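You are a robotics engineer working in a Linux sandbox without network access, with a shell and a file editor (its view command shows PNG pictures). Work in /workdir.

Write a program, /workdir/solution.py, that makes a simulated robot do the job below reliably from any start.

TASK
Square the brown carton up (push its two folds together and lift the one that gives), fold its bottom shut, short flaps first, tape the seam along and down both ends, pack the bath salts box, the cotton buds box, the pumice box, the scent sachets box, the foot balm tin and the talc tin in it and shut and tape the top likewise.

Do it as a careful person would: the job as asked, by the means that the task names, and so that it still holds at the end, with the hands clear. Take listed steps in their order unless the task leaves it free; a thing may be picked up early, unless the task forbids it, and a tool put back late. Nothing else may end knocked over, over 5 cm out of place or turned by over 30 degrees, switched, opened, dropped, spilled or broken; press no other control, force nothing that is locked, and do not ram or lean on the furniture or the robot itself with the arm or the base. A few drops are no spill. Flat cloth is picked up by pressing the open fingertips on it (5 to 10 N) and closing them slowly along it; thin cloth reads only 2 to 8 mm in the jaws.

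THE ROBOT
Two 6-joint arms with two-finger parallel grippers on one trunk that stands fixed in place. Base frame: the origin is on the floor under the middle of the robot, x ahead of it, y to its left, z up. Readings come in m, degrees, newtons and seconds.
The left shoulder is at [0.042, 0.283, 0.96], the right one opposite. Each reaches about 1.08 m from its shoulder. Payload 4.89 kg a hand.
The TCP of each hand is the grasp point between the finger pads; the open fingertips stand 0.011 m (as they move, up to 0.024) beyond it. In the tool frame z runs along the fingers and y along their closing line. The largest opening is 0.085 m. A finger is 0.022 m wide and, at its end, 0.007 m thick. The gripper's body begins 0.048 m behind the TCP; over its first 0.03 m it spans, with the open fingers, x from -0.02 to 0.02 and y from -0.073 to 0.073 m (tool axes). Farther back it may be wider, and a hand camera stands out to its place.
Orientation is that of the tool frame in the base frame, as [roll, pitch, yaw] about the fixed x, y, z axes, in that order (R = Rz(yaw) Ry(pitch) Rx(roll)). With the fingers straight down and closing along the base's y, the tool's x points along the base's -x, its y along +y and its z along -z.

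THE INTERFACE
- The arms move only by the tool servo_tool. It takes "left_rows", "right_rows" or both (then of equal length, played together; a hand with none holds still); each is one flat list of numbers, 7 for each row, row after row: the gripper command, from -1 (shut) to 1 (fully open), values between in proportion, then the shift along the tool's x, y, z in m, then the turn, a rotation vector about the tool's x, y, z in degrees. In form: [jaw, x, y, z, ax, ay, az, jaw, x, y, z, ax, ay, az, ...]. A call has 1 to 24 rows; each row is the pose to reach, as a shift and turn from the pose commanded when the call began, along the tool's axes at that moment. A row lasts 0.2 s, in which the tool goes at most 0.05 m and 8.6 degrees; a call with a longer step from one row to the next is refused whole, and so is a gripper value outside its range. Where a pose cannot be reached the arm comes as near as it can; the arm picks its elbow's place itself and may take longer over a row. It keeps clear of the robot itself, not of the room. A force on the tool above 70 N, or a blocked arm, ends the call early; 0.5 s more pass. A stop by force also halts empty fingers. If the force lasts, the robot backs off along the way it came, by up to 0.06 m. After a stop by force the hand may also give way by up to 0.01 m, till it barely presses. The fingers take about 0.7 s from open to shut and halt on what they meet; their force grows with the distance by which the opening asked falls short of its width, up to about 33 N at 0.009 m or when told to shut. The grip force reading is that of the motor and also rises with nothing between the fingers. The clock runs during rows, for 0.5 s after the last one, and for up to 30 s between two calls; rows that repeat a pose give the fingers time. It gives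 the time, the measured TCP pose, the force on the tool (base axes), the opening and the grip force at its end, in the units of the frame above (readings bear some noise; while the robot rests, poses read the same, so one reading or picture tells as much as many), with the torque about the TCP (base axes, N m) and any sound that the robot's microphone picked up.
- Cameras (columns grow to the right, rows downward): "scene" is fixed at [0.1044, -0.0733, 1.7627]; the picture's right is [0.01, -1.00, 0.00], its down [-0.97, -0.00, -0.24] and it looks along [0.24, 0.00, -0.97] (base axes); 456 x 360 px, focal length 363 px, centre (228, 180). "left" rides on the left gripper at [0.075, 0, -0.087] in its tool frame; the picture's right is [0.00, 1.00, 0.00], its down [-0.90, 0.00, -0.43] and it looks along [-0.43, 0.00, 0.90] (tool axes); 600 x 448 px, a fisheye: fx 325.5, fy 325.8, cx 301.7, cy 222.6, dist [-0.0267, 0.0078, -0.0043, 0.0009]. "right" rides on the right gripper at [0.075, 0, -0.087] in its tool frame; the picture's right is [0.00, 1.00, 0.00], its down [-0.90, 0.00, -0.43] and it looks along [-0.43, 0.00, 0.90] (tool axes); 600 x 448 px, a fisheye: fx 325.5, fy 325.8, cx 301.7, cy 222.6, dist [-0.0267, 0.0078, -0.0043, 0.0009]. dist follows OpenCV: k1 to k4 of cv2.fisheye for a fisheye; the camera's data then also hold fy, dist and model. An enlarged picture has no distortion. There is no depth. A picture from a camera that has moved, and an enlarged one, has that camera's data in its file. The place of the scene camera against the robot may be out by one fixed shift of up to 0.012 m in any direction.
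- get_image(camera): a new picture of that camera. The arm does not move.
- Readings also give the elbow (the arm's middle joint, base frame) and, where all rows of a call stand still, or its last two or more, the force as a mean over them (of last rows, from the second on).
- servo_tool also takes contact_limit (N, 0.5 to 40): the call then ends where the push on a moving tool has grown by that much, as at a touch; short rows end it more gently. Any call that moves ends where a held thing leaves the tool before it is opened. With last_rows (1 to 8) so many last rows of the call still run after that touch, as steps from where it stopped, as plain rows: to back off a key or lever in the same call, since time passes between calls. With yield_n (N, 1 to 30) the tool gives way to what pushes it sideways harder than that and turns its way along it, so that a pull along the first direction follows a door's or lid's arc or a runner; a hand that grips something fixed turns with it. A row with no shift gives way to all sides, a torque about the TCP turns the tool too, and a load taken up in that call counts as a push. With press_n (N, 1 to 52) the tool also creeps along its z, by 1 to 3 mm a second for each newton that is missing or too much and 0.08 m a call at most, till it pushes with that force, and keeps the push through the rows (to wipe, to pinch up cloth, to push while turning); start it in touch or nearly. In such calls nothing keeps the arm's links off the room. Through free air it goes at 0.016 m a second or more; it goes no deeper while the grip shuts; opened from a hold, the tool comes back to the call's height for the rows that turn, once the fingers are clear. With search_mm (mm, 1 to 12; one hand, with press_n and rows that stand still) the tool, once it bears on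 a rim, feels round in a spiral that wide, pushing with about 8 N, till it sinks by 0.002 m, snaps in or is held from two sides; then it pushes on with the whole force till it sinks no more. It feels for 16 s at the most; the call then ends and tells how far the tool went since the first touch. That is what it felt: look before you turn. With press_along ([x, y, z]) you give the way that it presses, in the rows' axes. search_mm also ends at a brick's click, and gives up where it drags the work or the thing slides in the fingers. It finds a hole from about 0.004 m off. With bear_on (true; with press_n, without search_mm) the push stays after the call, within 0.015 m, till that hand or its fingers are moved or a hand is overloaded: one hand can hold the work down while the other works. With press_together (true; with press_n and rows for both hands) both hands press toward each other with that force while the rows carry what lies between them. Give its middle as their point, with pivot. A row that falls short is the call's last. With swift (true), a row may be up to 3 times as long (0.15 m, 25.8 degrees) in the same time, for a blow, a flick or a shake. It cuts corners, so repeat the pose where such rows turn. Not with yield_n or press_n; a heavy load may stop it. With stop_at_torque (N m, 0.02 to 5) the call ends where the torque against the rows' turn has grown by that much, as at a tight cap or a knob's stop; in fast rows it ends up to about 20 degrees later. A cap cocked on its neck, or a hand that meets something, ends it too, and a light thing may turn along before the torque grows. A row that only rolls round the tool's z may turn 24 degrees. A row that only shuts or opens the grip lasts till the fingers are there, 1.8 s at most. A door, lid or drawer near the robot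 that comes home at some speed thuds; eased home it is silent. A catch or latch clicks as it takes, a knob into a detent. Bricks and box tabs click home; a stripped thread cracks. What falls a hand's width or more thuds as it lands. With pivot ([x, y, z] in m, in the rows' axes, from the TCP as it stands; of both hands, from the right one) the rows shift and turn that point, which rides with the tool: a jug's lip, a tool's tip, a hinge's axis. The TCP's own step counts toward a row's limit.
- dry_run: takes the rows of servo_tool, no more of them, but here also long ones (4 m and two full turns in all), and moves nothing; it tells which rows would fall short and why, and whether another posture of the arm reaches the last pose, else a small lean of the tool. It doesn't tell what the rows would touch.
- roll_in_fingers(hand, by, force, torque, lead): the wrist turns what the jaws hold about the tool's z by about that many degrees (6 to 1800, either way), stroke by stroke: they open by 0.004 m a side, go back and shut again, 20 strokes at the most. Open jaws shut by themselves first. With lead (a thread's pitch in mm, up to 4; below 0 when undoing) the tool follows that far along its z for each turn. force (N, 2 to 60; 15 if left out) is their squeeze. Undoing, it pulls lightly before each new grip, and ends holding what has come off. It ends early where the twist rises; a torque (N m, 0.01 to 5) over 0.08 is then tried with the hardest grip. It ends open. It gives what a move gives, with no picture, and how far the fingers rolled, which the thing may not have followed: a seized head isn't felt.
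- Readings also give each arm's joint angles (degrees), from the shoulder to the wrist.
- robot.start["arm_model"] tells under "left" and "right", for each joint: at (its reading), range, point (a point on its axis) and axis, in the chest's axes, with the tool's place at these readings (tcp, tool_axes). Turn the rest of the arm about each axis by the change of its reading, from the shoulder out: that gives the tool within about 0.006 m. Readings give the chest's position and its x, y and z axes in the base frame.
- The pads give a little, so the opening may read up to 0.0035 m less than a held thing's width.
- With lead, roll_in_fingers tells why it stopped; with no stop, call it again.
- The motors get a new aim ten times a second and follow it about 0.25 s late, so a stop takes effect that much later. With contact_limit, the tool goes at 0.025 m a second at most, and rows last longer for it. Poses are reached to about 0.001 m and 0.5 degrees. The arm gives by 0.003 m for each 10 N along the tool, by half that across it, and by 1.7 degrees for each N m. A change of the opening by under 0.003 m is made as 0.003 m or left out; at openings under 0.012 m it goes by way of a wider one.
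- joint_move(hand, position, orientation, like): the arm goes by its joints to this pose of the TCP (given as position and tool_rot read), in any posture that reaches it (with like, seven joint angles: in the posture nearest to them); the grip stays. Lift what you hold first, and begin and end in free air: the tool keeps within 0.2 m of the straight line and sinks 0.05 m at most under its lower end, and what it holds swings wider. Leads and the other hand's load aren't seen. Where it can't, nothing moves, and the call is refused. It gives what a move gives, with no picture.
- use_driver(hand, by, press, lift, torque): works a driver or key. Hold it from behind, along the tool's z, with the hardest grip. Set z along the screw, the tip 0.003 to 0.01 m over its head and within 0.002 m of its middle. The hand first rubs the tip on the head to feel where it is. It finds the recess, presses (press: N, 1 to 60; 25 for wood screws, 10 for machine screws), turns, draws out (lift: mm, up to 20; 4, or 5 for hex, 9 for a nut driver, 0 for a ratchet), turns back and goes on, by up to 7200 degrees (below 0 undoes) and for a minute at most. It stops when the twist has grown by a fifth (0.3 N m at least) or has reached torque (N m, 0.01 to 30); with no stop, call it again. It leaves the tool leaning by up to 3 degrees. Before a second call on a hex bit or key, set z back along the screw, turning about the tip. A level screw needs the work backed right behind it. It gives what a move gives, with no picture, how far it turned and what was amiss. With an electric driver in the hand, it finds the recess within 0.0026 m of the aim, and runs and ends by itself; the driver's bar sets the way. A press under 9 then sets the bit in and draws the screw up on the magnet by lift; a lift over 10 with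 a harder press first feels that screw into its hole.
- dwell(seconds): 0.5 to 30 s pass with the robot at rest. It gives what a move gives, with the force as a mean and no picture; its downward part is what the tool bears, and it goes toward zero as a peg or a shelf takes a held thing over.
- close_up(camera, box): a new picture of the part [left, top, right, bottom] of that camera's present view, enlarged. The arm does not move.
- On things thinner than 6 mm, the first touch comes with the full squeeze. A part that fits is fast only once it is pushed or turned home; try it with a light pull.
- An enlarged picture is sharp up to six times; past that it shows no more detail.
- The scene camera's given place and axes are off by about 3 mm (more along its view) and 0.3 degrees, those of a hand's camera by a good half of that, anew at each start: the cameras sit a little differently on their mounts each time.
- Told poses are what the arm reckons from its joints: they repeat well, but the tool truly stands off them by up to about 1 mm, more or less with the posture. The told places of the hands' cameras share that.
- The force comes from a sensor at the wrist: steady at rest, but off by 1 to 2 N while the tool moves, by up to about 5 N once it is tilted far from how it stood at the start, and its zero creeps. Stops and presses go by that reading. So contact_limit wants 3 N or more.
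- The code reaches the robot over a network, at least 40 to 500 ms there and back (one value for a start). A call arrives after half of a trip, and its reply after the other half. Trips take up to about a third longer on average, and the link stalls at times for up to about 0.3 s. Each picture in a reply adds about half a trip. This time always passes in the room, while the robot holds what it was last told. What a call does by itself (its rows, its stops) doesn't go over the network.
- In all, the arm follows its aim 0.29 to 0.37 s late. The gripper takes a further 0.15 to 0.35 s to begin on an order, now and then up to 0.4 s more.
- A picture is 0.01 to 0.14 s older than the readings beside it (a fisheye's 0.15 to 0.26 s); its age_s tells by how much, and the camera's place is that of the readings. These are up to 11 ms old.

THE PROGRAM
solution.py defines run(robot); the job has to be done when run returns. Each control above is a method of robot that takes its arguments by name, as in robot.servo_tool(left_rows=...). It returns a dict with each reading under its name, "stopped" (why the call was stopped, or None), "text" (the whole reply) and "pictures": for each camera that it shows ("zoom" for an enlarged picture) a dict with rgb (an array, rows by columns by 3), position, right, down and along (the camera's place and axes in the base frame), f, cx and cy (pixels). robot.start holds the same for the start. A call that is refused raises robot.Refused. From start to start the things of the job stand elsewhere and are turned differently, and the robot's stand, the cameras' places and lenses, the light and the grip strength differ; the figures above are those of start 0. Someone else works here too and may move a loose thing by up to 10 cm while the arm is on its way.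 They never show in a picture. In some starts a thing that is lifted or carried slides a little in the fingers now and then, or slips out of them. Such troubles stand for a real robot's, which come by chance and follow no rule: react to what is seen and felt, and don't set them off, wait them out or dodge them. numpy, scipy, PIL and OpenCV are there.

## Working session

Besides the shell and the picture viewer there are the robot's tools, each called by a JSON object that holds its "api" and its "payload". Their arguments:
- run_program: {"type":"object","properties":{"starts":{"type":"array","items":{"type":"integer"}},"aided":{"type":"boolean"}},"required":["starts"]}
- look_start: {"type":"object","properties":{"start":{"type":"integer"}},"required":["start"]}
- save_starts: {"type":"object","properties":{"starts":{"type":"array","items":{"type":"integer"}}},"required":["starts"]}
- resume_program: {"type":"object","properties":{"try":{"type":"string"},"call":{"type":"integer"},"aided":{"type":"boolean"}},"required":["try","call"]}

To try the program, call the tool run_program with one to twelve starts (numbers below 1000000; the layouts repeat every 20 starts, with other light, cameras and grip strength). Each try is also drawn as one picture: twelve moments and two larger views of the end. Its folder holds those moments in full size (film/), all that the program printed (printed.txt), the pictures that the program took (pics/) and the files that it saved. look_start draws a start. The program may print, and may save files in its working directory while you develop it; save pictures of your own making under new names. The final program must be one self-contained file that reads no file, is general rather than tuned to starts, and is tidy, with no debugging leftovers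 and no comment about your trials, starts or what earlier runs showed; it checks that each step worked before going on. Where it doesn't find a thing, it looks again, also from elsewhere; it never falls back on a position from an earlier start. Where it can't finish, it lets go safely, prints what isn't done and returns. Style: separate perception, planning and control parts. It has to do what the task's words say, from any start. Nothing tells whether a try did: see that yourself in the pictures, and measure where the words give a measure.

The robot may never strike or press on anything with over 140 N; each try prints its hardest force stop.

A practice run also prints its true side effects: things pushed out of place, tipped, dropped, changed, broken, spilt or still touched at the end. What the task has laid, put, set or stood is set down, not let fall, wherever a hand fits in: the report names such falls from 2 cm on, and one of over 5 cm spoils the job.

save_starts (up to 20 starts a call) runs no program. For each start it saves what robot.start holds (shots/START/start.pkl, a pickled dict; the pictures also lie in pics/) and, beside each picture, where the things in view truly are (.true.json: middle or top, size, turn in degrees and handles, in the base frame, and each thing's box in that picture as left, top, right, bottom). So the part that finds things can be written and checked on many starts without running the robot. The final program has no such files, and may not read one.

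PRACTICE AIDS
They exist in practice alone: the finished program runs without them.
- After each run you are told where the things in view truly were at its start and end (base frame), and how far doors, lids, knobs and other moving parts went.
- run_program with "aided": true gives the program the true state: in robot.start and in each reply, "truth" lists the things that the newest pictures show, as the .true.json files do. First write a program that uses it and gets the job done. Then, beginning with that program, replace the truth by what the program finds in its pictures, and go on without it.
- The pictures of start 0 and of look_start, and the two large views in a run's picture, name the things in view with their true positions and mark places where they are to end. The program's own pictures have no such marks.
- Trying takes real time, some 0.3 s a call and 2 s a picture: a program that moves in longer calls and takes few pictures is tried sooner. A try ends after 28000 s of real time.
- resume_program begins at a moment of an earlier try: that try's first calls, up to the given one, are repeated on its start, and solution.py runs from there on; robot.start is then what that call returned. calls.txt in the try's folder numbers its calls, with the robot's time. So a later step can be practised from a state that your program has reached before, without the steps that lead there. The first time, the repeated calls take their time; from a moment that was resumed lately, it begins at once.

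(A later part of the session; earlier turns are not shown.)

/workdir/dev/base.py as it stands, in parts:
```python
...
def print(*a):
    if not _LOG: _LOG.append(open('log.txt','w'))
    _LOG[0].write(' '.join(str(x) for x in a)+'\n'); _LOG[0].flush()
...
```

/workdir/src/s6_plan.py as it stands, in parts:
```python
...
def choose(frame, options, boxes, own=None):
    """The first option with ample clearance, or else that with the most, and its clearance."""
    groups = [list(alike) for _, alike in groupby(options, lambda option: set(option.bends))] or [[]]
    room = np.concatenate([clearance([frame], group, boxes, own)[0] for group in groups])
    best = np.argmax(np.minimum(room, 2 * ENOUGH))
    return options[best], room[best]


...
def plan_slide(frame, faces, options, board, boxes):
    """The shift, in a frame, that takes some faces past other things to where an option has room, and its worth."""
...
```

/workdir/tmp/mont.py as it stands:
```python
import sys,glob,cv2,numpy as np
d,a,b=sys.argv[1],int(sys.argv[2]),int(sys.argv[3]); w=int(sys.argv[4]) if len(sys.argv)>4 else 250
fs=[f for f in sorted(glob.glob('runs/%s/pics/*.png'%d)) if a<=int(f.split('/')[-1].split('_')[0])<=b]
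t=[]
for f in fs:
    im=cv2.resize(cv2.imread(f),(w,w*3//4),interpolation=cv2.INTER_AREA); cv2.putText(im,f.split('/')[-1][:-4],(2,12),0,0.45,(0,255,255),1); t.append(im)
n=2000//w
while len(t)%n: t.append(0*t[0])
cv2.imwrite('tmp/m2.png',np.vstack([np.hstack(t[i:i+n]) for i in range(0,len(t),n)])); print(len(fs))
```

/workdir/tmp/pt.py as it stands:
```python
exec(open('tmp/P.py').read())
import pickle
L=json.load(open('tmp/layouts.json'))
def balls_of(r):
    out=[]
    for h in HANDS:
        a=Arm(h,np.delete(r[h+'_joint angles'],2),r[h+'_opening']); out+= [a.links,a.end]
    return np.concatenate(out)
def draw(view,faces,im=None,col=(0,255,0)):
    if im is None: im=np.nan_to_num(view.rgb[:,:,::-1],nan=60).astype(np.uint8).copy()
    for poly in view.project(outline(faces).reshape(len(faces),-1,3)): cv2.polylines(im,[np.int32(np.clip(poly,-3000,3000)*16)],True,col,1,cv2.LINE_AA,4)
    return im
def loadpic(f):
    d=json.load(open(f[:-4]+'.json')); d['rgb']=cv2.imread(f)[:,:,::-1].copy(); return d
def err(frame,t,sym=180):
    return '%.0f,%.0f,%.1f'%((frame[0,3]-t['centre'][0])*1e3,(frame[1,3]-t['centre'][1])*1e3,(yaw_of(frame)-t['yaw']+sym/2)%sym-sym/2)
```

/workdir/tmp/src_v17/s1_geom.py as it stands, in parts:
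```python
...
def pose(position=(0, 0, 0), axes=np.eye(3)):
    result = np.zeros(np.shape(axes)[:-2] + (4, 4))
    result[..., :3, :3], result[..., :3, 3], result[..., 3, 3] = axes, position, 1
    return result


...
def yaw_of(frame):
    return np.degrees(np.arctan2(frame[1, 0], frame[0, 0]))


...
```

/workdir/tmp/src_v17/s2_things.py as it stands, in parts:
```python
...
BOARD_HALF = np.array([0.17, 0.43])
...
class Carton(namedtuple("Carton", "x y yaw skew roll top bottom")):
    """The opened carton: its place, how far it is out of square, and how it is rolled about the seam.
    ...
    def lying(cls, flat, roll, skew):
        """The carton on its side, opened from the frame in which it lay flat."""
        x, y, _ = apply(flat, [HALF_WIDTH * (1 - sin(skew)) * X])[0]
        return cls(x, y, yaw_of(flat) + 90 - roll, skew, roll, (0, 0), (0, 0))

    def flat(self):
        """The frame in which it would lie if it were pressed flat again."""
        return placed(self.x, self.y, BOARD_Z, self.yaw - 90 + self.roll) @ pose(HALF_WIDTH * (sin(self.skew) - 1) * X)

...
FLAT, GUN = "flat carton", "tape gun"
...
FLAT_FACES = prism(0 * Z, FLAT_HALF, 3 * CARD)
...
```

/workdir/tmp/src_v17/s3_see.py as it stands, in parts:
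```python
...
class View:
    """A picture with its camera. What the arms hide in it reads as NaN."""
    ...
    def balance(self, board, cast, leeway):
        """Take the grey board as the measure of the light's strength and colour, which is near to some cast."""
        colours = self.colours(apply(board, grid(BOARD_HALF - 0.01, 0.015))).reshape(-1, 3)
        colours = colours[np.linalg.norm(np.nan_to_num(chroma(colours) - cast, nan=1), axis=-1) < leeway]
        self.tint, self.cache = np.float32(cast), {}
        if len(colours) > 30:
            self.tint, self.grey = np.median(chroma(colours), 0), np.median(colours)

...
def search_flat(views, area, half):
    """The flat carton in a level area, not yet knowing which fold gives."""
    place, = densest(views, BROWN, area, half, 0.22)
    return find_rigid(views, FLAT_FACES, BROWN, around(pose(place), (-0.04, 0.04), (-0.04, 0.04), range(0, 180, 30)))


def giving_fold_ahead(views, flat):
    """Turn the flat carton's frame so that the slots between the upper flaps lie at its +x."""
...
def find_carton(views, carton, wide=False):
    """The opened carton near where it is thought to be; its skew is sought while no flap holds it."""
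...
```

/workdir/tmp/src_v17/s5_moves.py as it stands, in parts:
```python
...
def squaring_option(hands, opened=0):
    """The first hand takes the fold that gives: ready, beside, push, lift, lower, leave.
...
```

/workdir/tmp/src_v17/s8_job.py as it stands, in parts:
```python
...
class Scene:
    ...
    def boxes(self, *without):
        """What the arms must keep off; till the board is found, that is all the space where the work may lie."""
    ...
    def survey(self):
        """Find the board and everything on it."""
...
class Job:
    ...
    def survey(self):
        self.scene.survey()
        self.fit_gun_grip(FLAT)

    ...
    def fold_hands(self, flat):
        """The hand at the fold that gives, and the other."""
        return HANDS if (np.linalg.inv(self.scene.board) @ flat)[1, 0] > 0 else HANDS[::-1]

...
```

{"api": "run_program", "payload": {"starts": [129], "aided": true}}

```text
start 129: the program ran to its end; ended at 163 s after 59 calls; force stops 0; side effects: none; picture: runs/075_start129/film.png
truly, at the start (base frame, m): brown carton middle [0.445, 0.31, 0.75], turned -90.0 degrees; bath salts box middle [0.593, -0.14, 0.766], turned -94.0 degrees; brown carton inside top [0.4, 0.31, 0.826], turned -90.0 degrees; cotton buds box middle [0.553, 0.015, 0.764], turned 14.0 degrees; pumice box middle [0.503, -0.125, 0.762], turned 130.0 degrees; scent sachets box middle [0.457, 0.002, 0.763], turned -81.0 degrees; foot balm tin middle [0.368, -0.151, 0.763], turned 144.0 degrees; talc tin middle [0.296, -0.069, 0.767], turned -173.0 degrees; red tape gun middle [0.457, 0.572, 0.777], turned -2.0 degrees; brown carton left top flap middle [0.53, 0.345, 0.756], turned to 0.0 degrees (shut 90.0, open 0.0); carton leaflet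 middle [0.763, 0.105, 0.873], turned -97.0 degrees; brown carton left wall middle [0.445, 0.345, 0.756], turned to 2.0 degrees (shut 90.0, open 0.0); brown carton front top flap middle [0.534, 0.31, 0.75], turned to 0.0 degrees (shut 90.0, open 0.0); brown carton right top flap middle [0.53, 0.125, 0.752], turned to -0.0 degrees (shut 90.0, open 0.0); brown carton left bottom flap middle [0.36, 0.345, 0.756], turned to 0.0 degrees (shut 90.0, open 0.0); brown carton back top flap middle [0.534, 0.16, 0.759], turned to 0.0 degrees (shut 90.0, open 0.0)
truly, at the end (base frame, m): brown carton middle [0.416, 0.314, 0.874], turned -110.0 degrees; bath salts box middle [0.593, -0.14, 0.766], turned -94.0 degrees; brown carton inside top [0.488, 0.287, 0.919], turned -110.0 degrees; cotton buds box middle [0.553, 0.015, 0.764], turned 14.0 degrees; pumice box middle [0.503, -0.125, 0.762], turned 130.0 degrees; scent sachets box middle [0.457, 0.002, 0.763], turned -81.0 degrees; foot balm tin middle [0.368, -0.151, 0.763], turned 144.0 degrees; talc tin middle [0.296, -0.069, 0.767], turned -173.0 degrees; brown carton left bottom flap middle [0.526, 0.389, 0.959], turned to 0.0 degrees (shut 90.0, open 0.0); brown carton back bottom flap middle [0.558, 0.253, 0.963], turned to 0.0 degrees (shut 90.0, open 0.0); brown carton right bottom flap middle [0.448, 0.179, 0.959], turned to 0.0 degrees (shut 90.0, open 0.0); brown carton left wall middle [0.526, 0.389, 0.874], turned to 86.9 degrees (shut 90.0, open 0.0); brown carton back wall middle [0.558, 0.253, 0.874], turned to 93.1 degrees (shut 90.0, open 0.0); brown carton right wall middle [0.449, 0.179, 0.874], turned to 86.9 degrees (shut 90.0, open 0.0); brown carton front bottom flap middle [0.416, 0.314, 0.963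], turned to 0.0 degrees (shut 90.0, open 0.0); brown carton left top flap middle [0.526, 0.389, 0.79], turned to 0.0 degrees (shut 90.0, open 0.0)
truly, parts that move: brown carton left top flap turns from 90 (shut) to 0 (open) degrees: 0 at the start, 0 to 0 on the way, 0 at the end; brown carton left wall turns from 90 (shut) to 0 (open) degrees: 2 at the start, 2 to 126.9 on the way, 86.9 at the end; brown carton front top flap turns from 90 (shut) to 0 (open) degrees: 0 at the start, 0 to 0 on the way, 0 at the end; brown carton right top flap turns from 90 (shut) to 0 (open) degrees: -0 at the start, -0 to -0 on the way, -0 at the end; brown carton left bottom flap turns from 90 (shut) to 0 (open) degrees: 0 at the start, 0 to 0 on the way, 0 at the end; brown carton back top flap turns from 90 (shut) to 0 (open) degrees: 0 at the start, 0 to 0.1 on the way, 0 at the end; brown carton right wall turns from 90 (shut) to 0 (open) degrees: 2 at the start, 2 to 126.9 on the way, 86.9 at the end; brown carton front bottom flap turns from 90 (shut) to 0 (open) degrees: 0 at the start, 0 to 0 on the way, 0 at the end
```

```bash
cd /workdir && cat > tmp/pm129.py <<'EOF'
exec(open('tmp/pt.py').read())
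d='runs/074_start129'
board,frames,c,_,g,packed,_=pickle.load(open('runs/075_start129/state1.pkl','rb'))
class R:
    start=pickle.load(open('shots/0/start.pkl','rb'))
job=Job(R); sc=job.scene; sc.board,sc.frames,sc.places,job.gun_grip=board,dict(frames),g[3],g[0]
def load(*ns):
    vs=[View(loadpic(glob.glob(d+'/pics/%03d_*.png'%n)[0])) for n in ns]
    for v in vs: v.balance(board,(0,0),0.16)
    return vs
print('board',board[:2,3],yaw_of(board)); FL=[]
if __name__=='__main__':
  for n in (14,29,44,59):
    vs=load(n,n+1); f=search_flat(vs,board,BOARD_HALF); flat=giving_fold_ahead(vs,f.thing); FL.append(flat)
    option=squaring_option(job.fold_hands(flat))
    shift,w=plan_slide(flat,FLAT_FACES,[option],board,sc.boxes(FLAT))
    print(n,'%.2f'%f.support,flat[:2,3],'%.1f'%yaw_of(flat),'room %.1f'%(1e3*choose(flat,[option],sc.boxes(FLAT))[1]),'shift',flat[:3,:3]@shift,'%.1f'%(w*1e3),'then room %.1f'%(1e3*choose(flat@pose(shift),[option],sc.boxes(FLAT))[1]))
  c=Carton.lying(flat,-90,22); CS=[]
  for n in (75,91):
    f=find_carton(load(n,n+1),c); print(n,f.support,np.array(f.thing[:4])); CS.append(tuple(f.thing))
  pickle.dump((FL,CS),open('tmp/pm129.pkl','wb'))
EOF
python3 tmp/pm129.py; python3 tmp/mont.py 074_start129 66 92 330; grep -n "def drag_options" -A22 src/s5_moves.py;  grep -n "def behind" -A16 src/s4_arm.py
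```

```text
board [0.453 0.245] -0.3300373297410816
14 0.84 [0.445 0.234] 89.7 room -9.9 shift [0.02 0.03 0.  ] 11.3 then room 12.4
29 0.81 [0.383 0.301] 87.3 room 2.8 shift [ 0.039 -0.012  0.   ] 11.2 then room 12.6
44 0.82 [0.438 0.3  ] 88.8 room 1.0 shift [-0.   -0.02  0.  ] 11.6 then room 20.2
59 0.76 [0.368 0.299] 89.0 room 8.5 shift [ 0.05  -0.011  0.   ] 11.0 then room 12.8
75 0.7592019397946373 [  0.365   0.341 268.544  25.195]
91 0.8392233807122813 [  0.334   0.332 281.091  14.635]
8
364:def drag_options(name, shift):
365-    """In the frame of the flat carton or of the gun, a hand pressed on it slides it: ready, touch, slide, leave."""
366-    point, options = CREASE + 2 * CARD * Z if name == FLAT else GUN_HUB, []
367-    for hand, lean, way in product(HANDS, (0, 30), (X, -X, Y, -Y)):
368-        back, side = leaning(way, lean)
369-        start = fingertips(point + 0.011 * sin(lean) * Z, back, side, 0.051)
370-        keys = moved(start, 0.04 * Z), start, moved(start, shift), moved(start, shift + 0.04 * Z)
371-        options.append(Option([[{hand: key}] for key in keys], {hand: 1}))
372-    return options
373-
374-
375-def tipping(name, frame, angle):
376-    """The move, in the base frame, that tips a thing which stands on its side over the edge of its underside."""
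377-    way = -frame[:3, 2]
378-    edge = (frame[:3, 3] + way * RIGID[name].rests[0][2, 3]) * (X + Y) + BOARD_Z * Z
379-    return pose(edge) @ turned(np.cross(Z, way), angle) @ pose(-edge)
380-
381-
382-def pinches(name, frame):
383-    """The hand, open and shut, at each place where a thing that stands on its side can be pinched from above."""
384-    if name == GUN:
385-        roll, *handle = apply(frame, [GUN_ROLL, HANDLE + 0.025 * X, HANDLE - 0.02 * X])
386-        places = [(roll + 0.015 * Z, 2 * GUN_LEVEL, 0.012)]
161:def behind(board, frames):
162-    """The space behind the work, with the leaflet and the worktop at the left, but not where a good stands."""
163-    places = [y for frame in frames for x, y in [(np.linalg.inv(board) @ frame)[:2, 3]] if x > BOARD_HALF[0] and y < 0]
164-    ends = np.array([max(places, default=-0.52) + 0.06, 0.2])
165-    middle, half = board @ pose(ends.mean() * Y), np.ptp(ends) / 2
166-    return [Box(middle @ pose((0.2425, 0, 0.1245)) @ turned(Y, 27) @ pose(0.04 * X), np.array([0.04, half, 0.149])),
167-            Box(middle @ pose((0.38, 0, 0.122)), np.array([0.07, half, 0.135])),
168-            Box(board @ pose((0.625, 0.955, -0.09)), np.array([0.4, 0.5, 0.2]))]
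169-
170-
```

View /workdir/tmp/m2.png

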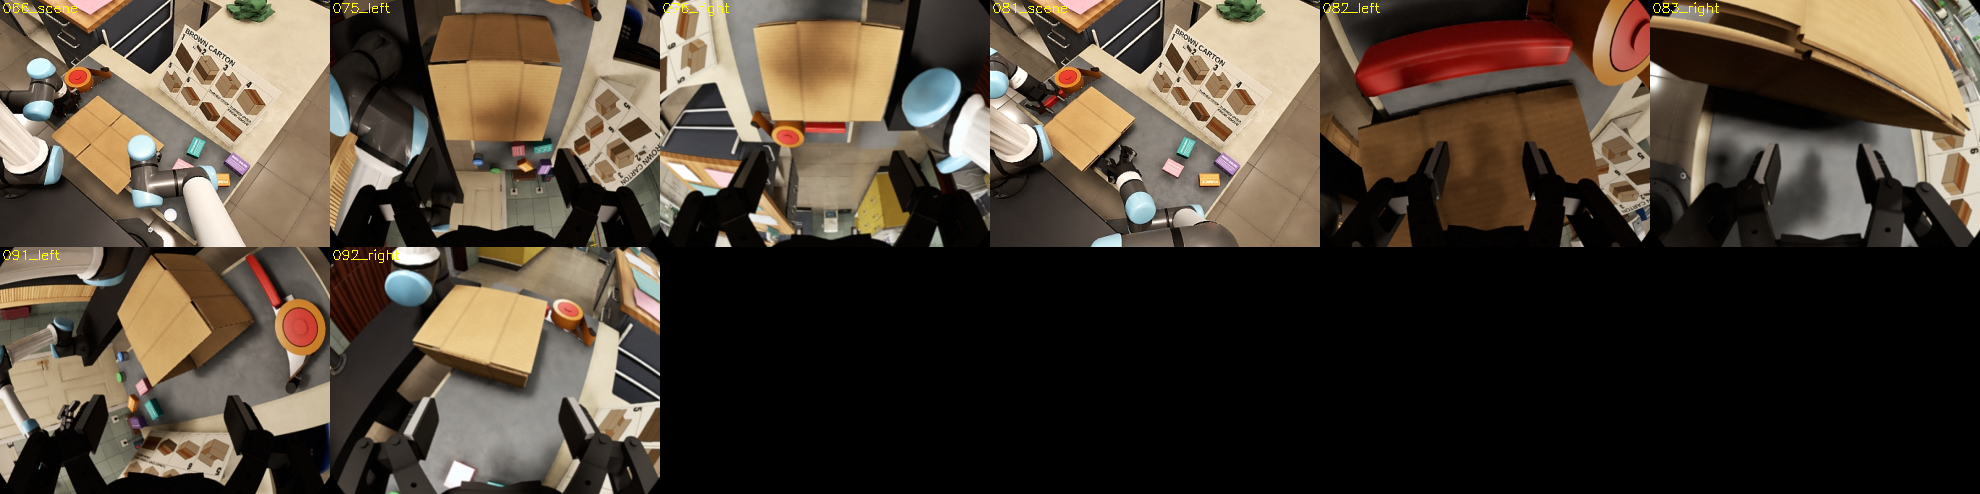

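```bash
cd /workdir && ls runs/075_start129/v*.pkl | head -9; sed -n 1,16p runs/075_start129/log.txt | cut -c1-150; cat > tmp/pm129b.py <<'EOF'
__name__='x'
exec(open('tmp/pm129.py').read())
P=[pickle.load(open(f,'rb')) for f in sorted(glob.glob('runs/075_start129/v*.pkl'))[:7]]
pics=[loadpic(glob.glob(d+'/pics/%03d_*.png'%n)[0]) for n in (4,6,7,10,11,14,15)]
for p,q in zip(P,pics): print(np.array(p['picture']['position'])-q['position'])
it=iter(zip(pics,P))
def view(cam): q,p=next(it); return View(q,p['balls'])
job.rig.view=view; job.rig.play=lambda *a,**k:None; job.rig.travel=lambda *a,**k:None
_s=search
def search(*a):
    r=_s(*a); print(a[2],'%.2f %.2f'%(r.support,r.merit),r.thing[:3,3],yaw_of(r.thing)); return r
sc.survey(); print(sc.board[:2,3],yaw_of(sc.board))
pickle.dump((sc.board,sc.frames),open('tmp/pm129b.pkl','wb'))
EOF
python3 tmp/pm129b.py; python3 tmp/mont.py 074_start129 6 11 500
```

```text
runs/075_start129/v0003.pkl
runs/075_start129/v0005.pkl
runs/075_start129/v0006.pkl
runs/075_start129/v0008.pkl
runs/075_start129/v0009.pkl
runs/075_start129/v0011.pkl
runs/075_start129/v0013.pkl
runs/075_start129/v0015.pkl
runs/075_start129/v0017.pkl
0 0 === STEP 0
1 1 survey/survey l z1120 e0.2 F[-0.1  0.2 -0.4] T[ 0.   0.1 -0.1] o85.0 g0 r z1120 e0.7 F[ 0.1  0.1 -0.2] T[-0.2  0.1  0. ] o85.0 g0
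9 16 search sup 0.83 merit 6.61 up 1.00 flat carton [444.3 237. ] 90.4 (0.4s)
9 16 search sup 0.86 merit 4.22 up 1.00 tape gun [457.4 571.3] -2.5 err [ 0.4 -0.7] -0.5 (3.4s)
9 16 search sup 0.82 merit 1.49 up 1.00 bath salts box [ 594.  -138.9] 86.2 err [1.  1.1] 0.2 (0.5s)
9 16 search sup 0.88 merit 1.43 up 1.00 cotton buds box [551.4  17.2] 13.3 err [-1.6  2.2] -0.7 (0.5s)
9 16 search sup 0.87 merit 1.15 up 1.00 pumice box [ 503.9 -123.3] 129.6 err [0.9 1.7] -0.4 (0.5s)
9 16 search sup 0.60 merit 0.28 up 1.00 scent sachets box [446.4  67. ] 100.6 err [-10.6  65. ] 1.6 (0.5s)
13 32 near sup 0.54 scent sachets box [446.5  66.3] 99.1 err [-10.5  64.3] 0.1
13 32 search sup 0.78 merit 0.71 up 1.00 scent sachets box [454.3   2.9] 101.2 err [-2.7  0.9] 2.2 (0.3s)
17 39 near sup 0.91 scent sachets box [456.2   3.7] 98.2 err [-0.8  1.7] -0.8
17 39 search sup 0.91 merit 0.96 up 1.00 scent sachets box [456.2   3.7] 98.2 err [-0.8  1.7] -0.8 (0.3s)
17 39 search sup 0.85 merit 1.14 up 1.00 foot balm tin [ 366.2 -149.7] 1.3 err [-1.8  1.3] 37.3 (0.4s)
17 39 search sup 0.97 merit 1.16 up 1.00 talc tin [294.1 -67.2] -1.2 err [-1.9  1.8] -8.2 (0.4s)
17 39 === STEP 1
20 44 near sup 0.79 flat carton [442.8 234.3] 90.0
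board [0.453 0.245] -0.3300373297410816
[0. 0. 0.]
[ 0.001  0.    -0.001]
[-0.001 -0.001 -0.   ]
[0.    0.001 0.   ]
[ 0. -0.  0.]
[-0.435 -0.276 -0.109]
[ 0.184 -0.246 -0.053]
flat carton 0.83 6.43 [0.444 0.237 0.748] 90.25367843423805
tape gun 0.85 4.17 [0.457 0.571 0.777] -2.4364822386062044
bath salts box 0.85 1.55 [ 0.594 -0.139  0.748] 86.59688108878426
cotton buds box 0.86 1.34 [0.552 0.017 0.748] 13.965249253942286
pumice box 0.85 1.13 [ 0.504 -0.123  0.748] 129.637449278534
scent sachets box 0.65 0.31 [0.447 0.067 0.748] 100.88147523200857
foot balm tin 0.84 1.12 [ 0.366 -0.15   0.748] 4.7467409826386415
talc tin 0.97 1.16 [ 0.294 -0.067  0.748] 2.516499285001412
[0.453 0.245] -0.29453728317550204
4
```

View /workdir/tmp/m2.png

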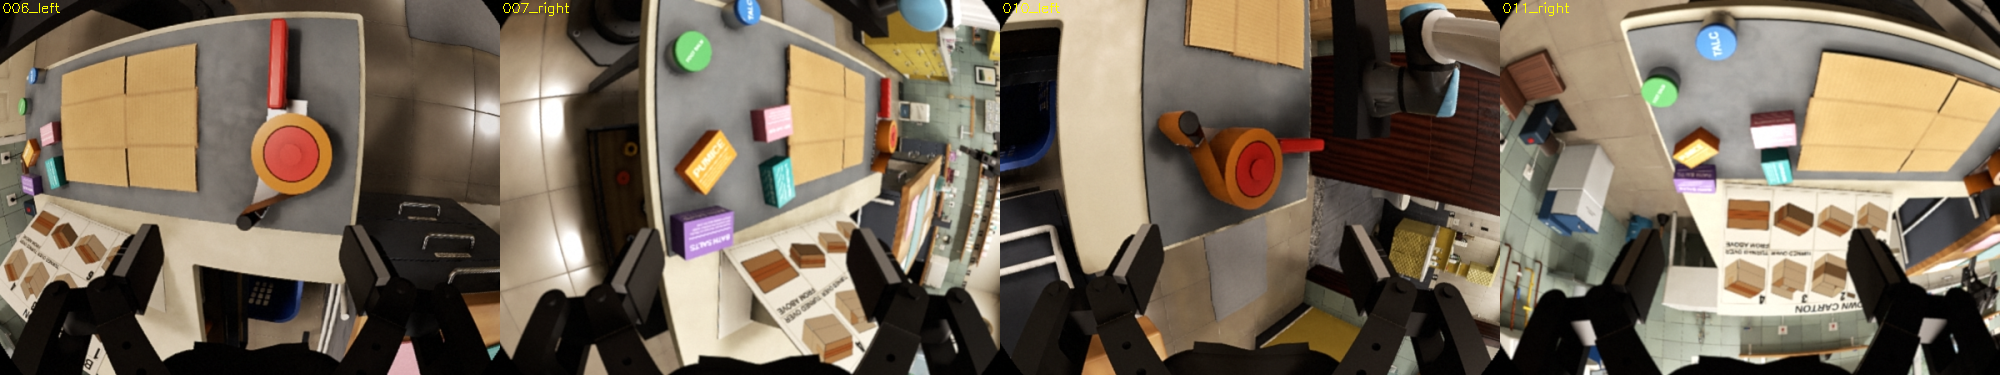

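```bash
cd /workdir && wc -l src/*.py && cat src/s3_see.py
```

```text
    96 src/s1_geom.py
   164 src/s2_things.py
   345 src/s3_see.py
   170 src/s4_arm.py
   411 src/s5_moves.py
   314 src/s6_plan.py
   203 src/s7_rig.py
   732 src/s8_job.py
  2435 total
# ======================================================================================
# Perception
# ======================================================================================

CHROMA = np.array([[1, 0], [-0.5, 0.866], [-0.5, -0.866]], np.float32)
COARSE = np.array([0.04, 0.025, 0.012])     # how far edges are sought, round by round
FINE = np.array([0.012, 0.006, 0.004, 0.004])
Found = namedtuple("Found", "thing support merit")    # support: the share of its outline that the pictures bear out
SURE, CERTAIN = 0.62, 0.78      # support from which a thing counts as found where it is sought, and where not


class View:
    """A picture with its camera. What the arms hide in it reads as NaN."""

    def __init__(self, picture, balls=np.zeros((0, 4))):
        self.origin = np.array(picture["position"], float)
        axes = np.column_stack([picture[axis] for axis in ("right", "down", "along")])
        self.axes = Rotation.from_matrix(axes).as_matrix()
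        self.focal = np.array([picture["f"], picture.get("fy", picture["f"])])
        self.centre = np.array([picture["cx"], picture["cy"]]) - 0.5
        self.warp = picture["dist"] if picture.get("model") == "fisheye" else None
        self.rgb = cv2.GaussianBlur(np.float32(picture["rgb"]), (0, 0), 0.7)
        self.tint, self.grey, self.cache = np.zeros(2, np.float32), 130.0, {}
        hidden = np.uint8(self.rgb.max(-1) < 12) | self.cover(self.rims(balls))
        self.rgb[cv2.dilate(hidden, np.ones((5, 5), np.uint8)) > 0] = np.nan

    def project(self, points):
        local = (points - self.origin) @ self.axes
        if self.warp is None:
            return self.centre + self.focal * local[..., :2] / np.maximum(local[..., 2:], 0.01)
        aside = np.linalg.norm(local[..., :2], axis=-1, keepdims=True) + 1e-9
        angle = np.minimum(np.arctan2(aside, local[..., 2:]), 1.9)
        angle = angle * (1 + sum(k * angle ** (2 * power + 2) for power, k in enumerate(self.warp)))
        return self.centre + self.focal * angle * local[..., :2] / aside

    def rims(self, balls):
        """The outlines of those balls that lie before the camera, as rings of directions."""
        away = balls[:, :3] - self.origin
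        distance = np.linalg.norm(away, axis=-1)
        before = (distance > balls[:, 3] + 0.01) & (away @ self.axes[:, 2] > 0.1 * distance)
        ahead, spread = unit(away[before])[:, None], (balls[:, 3] / distance)[before, None, None]
        first, angles = unit(np.cross(ahead, (0.3, 0.9, 0.1))), np.arange(0, 360, 30)[:, None]
        ring = first * cos(angles) + np.cross(ahead, first) * sin(angles)
        return self.origin + ahead * np.sqrt(1 - spread ** 2) + ring * spread

    def cover(self, polygons):
        mask = np.zeros(self.rgb.shape[:2], np.uint8)
        for polygon in np.int32(np.clip(self.project(polygons), -3000, 3000) * 16):
            cv2.fillPoly(mask, [polygon], 1, shift=4)
        return mask

    def without(self, faces, sparing=None):
        """A copy that leaves out the parts of the picture that show some known faces, but not those of one colour."""
        view = copy(self)
        hidden = cv2.dilate(self.cover(outline(faces).reshape(len(faces), -1, 3)), np.ones((7, 7), np.uint8))
        if sparing:
            hidden &= 1 - cv2.dilate(np.uint8(self.likeness(sparing) > 0.8), np.ones((21, 21), np.uint8))
        view.rgb, view.cache = np.where(hidden[..., None], np.float32(np.nan), self.rgb), {}
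        return view

    def balance(self, board, cast, leeway):
        """Take the grey board as the measure of the light's strength and colour, which is near to some cast."""
        colours = self.colours(apply(board, grid(BOARD_HALF - 0.01, 0.015))).reshape(-1, 3)
        colours = colours[np.linalg.norm(np.nan_to_num(chroma(colours) - cast, nan=1), axis=-1) < leeway]
        self.tint, self.cache = np.float32(cast), {}
        if len(colours) > 30:
            self.tint, self.grey = np.median(chroma(colours), 0), np.median(colours)

    def colours(self, points):
        return sample(self.rgb, self.project(points))

    def likeness(self, colour):
        """An image of how much each pixel is of a colour, from 0 to 1; gloss may turn it white."""
        if colour not in self.cache:
            if colour.hue is None:
                value = 1.6 - self.rgb.mean(-1) / 140
            else:
                toward_hue = np.float32(turned(Z, colour.hue)[:2, :2])
                along, off = np.moveaxis((chroma(self.rgb) - self.tint) @ toward_hue, -1, 0)
                value = (along - np.abs(off) * colour.strict) / colour.depth
            if colour.glossy:
                white = np.clip((self.rgb.min(-1) - self.grey - 25) / max(215 - self.grey, 40), 0, 1)
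                value = np.maximum(value, 0) + white
            self.cache[colour] = np.float32(np.clip(value, 0, 1))
        return self.cache[colour]

    def edges(self, points, colour, reach):
        """Seek the thing's edge across the outline of a model, given as points round each face.

        Gives which points were used, their normals in metres for each pixel, and the gaps (NaN: no edge).
        """
        pixels = self.project(points)
        normals = unit(np.gradient(pixels, axis=2)[..., ::-1] * (1, -1) + 1e-9).reshape(-1, 2)
        pixels, mask = pixels.reshape(-1, 2), np.float32(self.cover(points.reshape(len(points), -1, 3)))
        sides = sample(mask, pixels - 2.5 * normals) - sample(mask, pixels + 2.5 * normals)
        image = self.likeness(colour)
        used = np.flatnonzero((np.abs(np.nan_to_num(sides)) > 0.9) & np.isfinite(sample(image, pixels)))
        if not len(used):
            return used, np.zeros((0, 2)), np.zeros(0)
        normals = normals[used] * np.sign(sides[used])[:, None]
        scale = np.linalg.norm(points.reshape(-1, 3)[used] - self.origin, axis=-1)[:, None] / self.focal[0]
        shares = np.linspace(-1, 1, 41)
        places = pixels[used, None] + (shares * reach / scale)[..., None] * normals[:, None]
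        width = (np.maximum(1.5, reach / scale / 20) * normals)[:, None]
        drops = np.max([np.nan_to_num(sample(each, places - width) - sample(each, places + width))
                        for each in (image, self.likeness(colour._replace(glossy=False)))], 0)
        best = np.argmax(drops * (1 - 0.4 * np.abs(shares)), -1)
        strong = drops[np.arange(len(used)), best] > 0.2
        return used, normals * scale, np.where(strong, shares[best] * reach, np.nan)


def chroma(rgb):
    return rgb @ CHROMA / (rgb.sum(-1, keepdims=True) + 12)


def sample(image, pixels):
    """An image's values at some places; NaN outside of it."""
    places = np.float32(pixels).reshape(-1, pixels.shape[-2], 2)
    values = cv2.remap(image, places, None, cv2.INTER_LINEAR, borderValue=(np.nan,) * 3)
    return values.reshape(pixels.shape[:-1] + image.shape[2:])


def grid(half, step):
    """Points on a level rectangle round the origin."""
    xs, ys = np.meshgrid(*(np.arange(-reach, reach + 1e-6, step) for reach in half), indexing="ij")
    return np.stack([xs, ys, 0 * xs], -1)


def fit(views, faces_at, values, colour, reaches):
    """Move a model onto the edges in some pictures. Its values are x, y and any number of angles."""
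    values = np.array(values, float)
    steps = np.diag([0.001, 0.001] + [0.5] * (len(values) - 2))
    for reach in reaches:
        points = outline(faces_at(values))
        nudged = np.array([outline(faces_at(values + step)).reshape(-1, 3) for step in steps])
        lengths = np.linalg.norm(np.gradient(points, axis=2), axis=-1).ravel()
        parts = []
        for view in views:
            used, normals, gaps = view.edges(points, colour, reach)
            motion = view.project(nudged[:, used]) - view.project(points.reshape(-1, 3)[used])
            parts.append(np.column_stack([lengths[used], gaps, (motion * normals).sum(-1).T]))
        parts = np.concatenate(parts)
        in_view, parts = parts[:, 0].sum(), parts[np.isfinite(parts[:, 1])]
        weights, gaps, slopes = parts[:, 0], parts[:, 1], parts[:, 2:]
        change, left = np.zeros(len(values)), 0 * gaps
        for _ in range(4):
            weighted = slopes * (weights / (1 + (4 * left / reach) ** 2))[:, None]
            change = np.linalg.solve(weighted.T @ slopes + 2e-9 * np.eye(len(values)), weighted.T @ gaps)
            left = gaps - slopes @ change
        values += change @ steps
    met = weights[np.abs(left) < 0.0018 + 0.3 * reach].sum()
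    return Found(values, met / (in_view + 0.03), met - (in_view - met) / 2)


def best_of(first, *others, lead=0.0):
    """The find with the most merit; the first is given a lead."""
    return max([first._replace(merit=first.merit + lead), *others], key=lambda found: found.merit)


def best_fit(views, faces_at, starts, colour):
    """Fit roughly from each of the starts, then finely from the best of them."""
    if len(starts) > 1:
        reaches = np.minimum(COARSE, np.linalg.norm(np.ptp(faces_at(starts[0]), axis=(0, 1))) / 6)
        rough = [fit(views, faces_at, start, colour, reaches) for start in starts]
        starts = [found.thing for found in sorted(rough, key=lambda found: -found.merit)[:4]]
    return best_of(*(fit(views, faces_at, start, colour, FINE) for start in starts))


def find_rigid(views, faces, colour, frames):
    """Find a rigid thing, beginning at some likely frames in which it rests alike."""
    rest = np.linalg.inv(placed(*frames[0][:2, 3], 0, yaw_of(frames[0]))) @ frames[0]

    def frame_at(values):
        return placed(values[0], values[1], 0, values[2]) @ rest

    starts = [(*frame[:2, 3], yaw_of(frame @ np.linalg.inv(rest))) for frame in frames]
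    found = best_fit(views, lambda values: apply(frame_at(values), faces), starts, colour)
    return found._replace(thing=frame_at(found.thing))


def densest(views, colour, area, half, size, count=1):
    """The places in a level area where the pictures show most of a colour over a patch of some size."""
    points = apply(area, grid(half, size / 12))
    seen = np.array([sample(view.likeness(colour._replace(glossy=False)), view.project(points)) for view in views])
    steepness = np.isfinite(seen) * np.array([unit(view.origin - points)[..., 2] ** 4 for view in views])
    share = np.nansum(seen * steepness, 0) / (steepness.sum(0) + 0.1)
    share, places = cv2.blur(np.float32(share), (12, 12), borderType=cv2.BORDER_CONSTANT), []
    for _ in range(count):
        places.append(points[np.unravel_index(np.argmax(share), share.shape)])
        share[np.linalg.norm(points - places[-1], axis=-1) < size / 2] = 0
    return places


def around(frame, alongs=(0,), acrosses=(0,), yaws=(0,)):
    """A frame, shifted and turned in all combinations."""
    return [frame @ placed(x, y, 0, yaw) for x, y, yaw in product(alongs, acrosses, yaws)]


def search_flat(views, area, half):
    """The flat carton in a level area, not yet knowing which fold gives."""
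    place, = densest(views, BROWN, area, half, 0.22)
    return find_rigid(views, FLAT_FACES, BROWN, around(pose(place), (-0.04, 0.04), (-0.04, 0.04), range(0, 180, 30)))


def giving_fold_ahead(views, flat):
    """Turn the flat carton's frame so that the slots between the upper flaps lie at its +x."""
    def darkness(x):
        points = [[(x + shift, side * y, 3 * CARD) for y in np.linspace(0.062, 0.118, 12)]
                  for shift in np.linspace(-0.012, 0.012, 25) for side in (1, -1)]
        lines = np.array([np.nan_to_num(view.colours(apply(flat, points)).mean(-1), nan=np.inf) for view in views])
        lines = np.median(lines, -1).reshape(len(views), -1, 2)
        usual = np.median(lines, 1)
        return np.sum(1 - lines.min(1)[np.isfinite(usual)] / usual[np.isfinite(usual)])

    slot = HALF_LENGTH - HALF_WIDTH
    return flat if darkness(slot) >= darkness(-slot) else flat @ turned(Z, 180)


def find_board(views, flat):
    """The dark board under the flat carton."""
    guess = flat @ turned(Z, 90 if flat[0, 1] > 0 else -90)
    likely = around(guess, (-0.05, 0, 0.05), np.arange(-0.18, 0.19, 0.06), (-12, 0, 12))
    return find_rigid(views, BOARD_FACES, DARK, likely)


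def search_resting(views, board, name, rest):
    """The gun or a good in one of its resting poses, on the board or on the table just beside it."""
    faces, colour = RIGID[name].faces, RIGID[name].colour
    if name == GUN:
        marks, yaws = [(HANDLE, 0.04, 3), (GUN_HUB, 0.055, 1)], range(0, 360, 20)
    else:
        marks = [(GOODS[name].size[2] * Z, GOODS[name].size[1], 4)]
        yaws = range(0, 180 if upright(rest) else 360, 180 if upright(rest) and GOODS[name].round else 30)
    frames, half = [], BOARD_HALF + (0.09 if name == GUN else 0.04)
    for point, size, count in marks:
        mark = apply(rest, [point])[0]
        places = densest(views, colour, board @ pose((0.025, 0, mark[2])), half, size, count)
        frames += [placed(*place, yaw) @ pose(-mark) @ rest for place in places for yaw in yaws]
    found = find_rigid(views, faces, colour, frames)
    if (np.abs(np.linalg.inv(board) @ found.thing)[:2, 3] < BOARD_HALF + 0.012).all():
        return found
    return find_rigid(views, faces, colour, [pose((TABLE_Z - BOARD_Z) * Z) @ found.thing])


def search_standing(views, board):
    """The gun on edge: its handle is sought all round each place that is of the roll's colour."""
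    def shown(colour, points):
        return np.nansum([sample(view.likeness(colour), view.project(points)) - 0.4 for view in views], 0).mean(-1)

    turns, rated = list(product(range(0, 360, 10), range(-30, 60, 12))), []
    handles = apply(np.array([on_roll(board, *board[:2, 3], *turn) for turn in turns]),
                    HANDLE + np.linspace(-0.055, 0.055, 6)[:, None] * X)
    for roll in densest(views, ORANGE, board @ pose((0.025, 0, 0.085)), BOARD_HALF + 0.09, 0.03, 24):
        red = shown(RED, handles + (roll - board[:3, 3]) * (X + Y))
        orange = shown(ORANGE, roll + grid((0.015, 0.015), 0.015)).mean()
        rated.append((red.max() + orange / 2, (*roll[:2], *turns[np.argmax(red)])))
    starts = [start for _, start in sorted(rated)[-6:]]
    found = best_fit(views, lambda values: apply(on_roll(board, *values), HANDLE_FACES), starts, RED)
    return found._replace(thing=on_roll(board, *found.thing))


def search(views, board, name, fallen=False):
    """A rigid thing, wherever it lies; with fallen, in any of its resting poses."""
    if name == FLAT:
        return search_flat(views, board, BOARD_HALF)
    proper, *rests = RIGID[name].rests
    found = search_resting(views, board, name, proper)
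    others = [search_resting(views, board, name, rest) for rest in rests if fallen and found.support < CERTAIN]
    others += [search_standing(views, board)] if fallen and name == GUN else []
    return max([found] + others, key=lambda each: each.merit * (1.15 if each is found else 1))


class Gauge:
    """Tells from the left hand's pictures of its handle how the held gun has slid since the first of them."""

    PLACES = np.array([-0.045, -0.06, -0.075, -0.09])      # where the handle's width is read, from the grip
    TOP = GUN_GRIP + 0.013 * Z     # below the rounding of its edges

    def __init__(self, view, gun):
        self.gun = np.linalg.inv(pose(view.origin, view.axes)) @ gun
        self.first = self.readings(view, 0.025, 0.02)

    def colours(self, view, points):
        return np.moveaxis(view.colours(apply(pose(view.origin, view.axes) @ self.gun, self.TOP + points)), -1, 0)

    def border(self, view, start, across, steps, inside, weights=1.0):
        """How far from start a measure of colour drops most."""
        lines = start + steps[:, None] * across + np.linspace(-0.007, 0.007, 15)[:, None, None] * np.cross(Z, across)
        signal = inside(*self.colours(view, lines))
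        drop = np.maximum(np.nan_to_num(signal[:, :-16] - signal[:, 16:]), 0).mean(0) * weights
        return np.average(steps[8:-8], weights=np.maximum(drop, 1e-3) ** 6)

    def readings(self, view, likely, spread):
        """Where the handle seems to end, and how near to the camera it seems at some places."""
        along, across = np.arange(0.008, 0.04, 0.00005), np.arange(0.006, 0.016, 0.00005)
        end = self.border(view, 0 * X, X, along, lambda r, g, b: 0.8 * np.log(b + 6) - np.log(g + 6),
                          1 / (1 + ((along[8:-8] - likely) / spread) ** 2))
        widths = [sum(self.border(view, x * X, side, across, lambda r, g, b: np.maximum(r - 1.15 * g, 0))
                      for side in (Y, -Y)) for x in self.PLACES]
        return np.append(end, np.log(widths) * (np.linalg.inv(self.gun)[2, 3] - 0.008))

    def slide(self, view):
        """The likeliest slide and turn of the gun between the pads."""
        strip = np.arange(-0.02, -0.09, -0.001)[:, None] * X + np.outer((-0.005, 0, 0.005), Y)[:, None]
        red, green, _ = self.colours(view, strip)
        gone = 0.001 * (red < 1.3 * green + 3).all(0).sum()
        if gone > 0.008:
            return pose((0.02 + gone) * X)
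        change = self.readings(view, self.first[0], 0.007) - self.first
        effects = np.vstack([(1, 1.3, 0.03), [(0, 1, place) for place in self.PLACES], np.eye(3)])
        spreads = np.array([0.001] + [0.002] * len(self.PLACES) + [max(0.0015, abs(change[0]) - 0.003), 0.0015, 0.08])
        along, rise, slope = np.linalg.lstsq(effects / spreads[:, None], np.append(change, (0, 0, 0)) / spreads,
                                             rcond=None)[0]
        slope *= slope ** 2 / (slope ** 2 + 0.04 ** 2)      # a slight turn is mostly a trick of the light
        return pose(GUN_GRIP + (along, 0, rise)) @ turned(Y, -np.degrees(slope)) @ pose(-GUN_GRIP)


def tape_seen(views, carton):
    """The shares of the seam and of the upper parts of both end walls that are of a deeper brown than both sides."""
    def shows(view, point, normal):
        line = apply(carton.mouth(), point + across * Y)
        depths = np.median((chroma(view.colours(line)) @ turned(Z, BROWN.hue)[:2, 0]).reshape(3, -1), 1)
        facing = unit(view.origin - line[0]) @ carton.mouth()[:3, :3] @ normal
        return facing > 0.25 and depths[1] > depths[::2].max() + 0.06

    across = np.add.outer((-0.047, 0, 0.047), (-0.009, -0.005, 0.005, 0.009)).reshape(-1, 1)
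    parts = [(np.linspace((-0.1, 0, CARD), (0.1, 0, CARD), 11), Z)]
    parts += [(end * (HALF_LENGTH + CARD) - np.outer(np.linspace(0.012, 0.036, 5), Z), end) for end in (X, -X)]
    return [np.mean([any(shows(view, point, normal) for view in views) for point in points])
            for points, normal in parts]


def find_carton(views, carton, wide=False):
    """The opened carton near where it is thought to be; its skew is sought while no flap holds it."""
    count = 3 if any(carton.top + carton.bottom) else 4

    def carton_at(values):
        return Carton(*values, *carton[count:])

    shifts = product((-0.1, -0.05, 0, 0.05, 0.1), (-0.1, -0.05, 0, 0.05, 0.1), (-15, 15)) if wide else [(0, 0, 0)] * 2
    starts = [np.add(carton[:count], (*shift, 0)[:count]) for shift in shifts]
    found = best_fit(views, lambda values: carton_at(values).faces(), starts, BROWN)
    return found._replace(thing=carton_at(found.thing))
```

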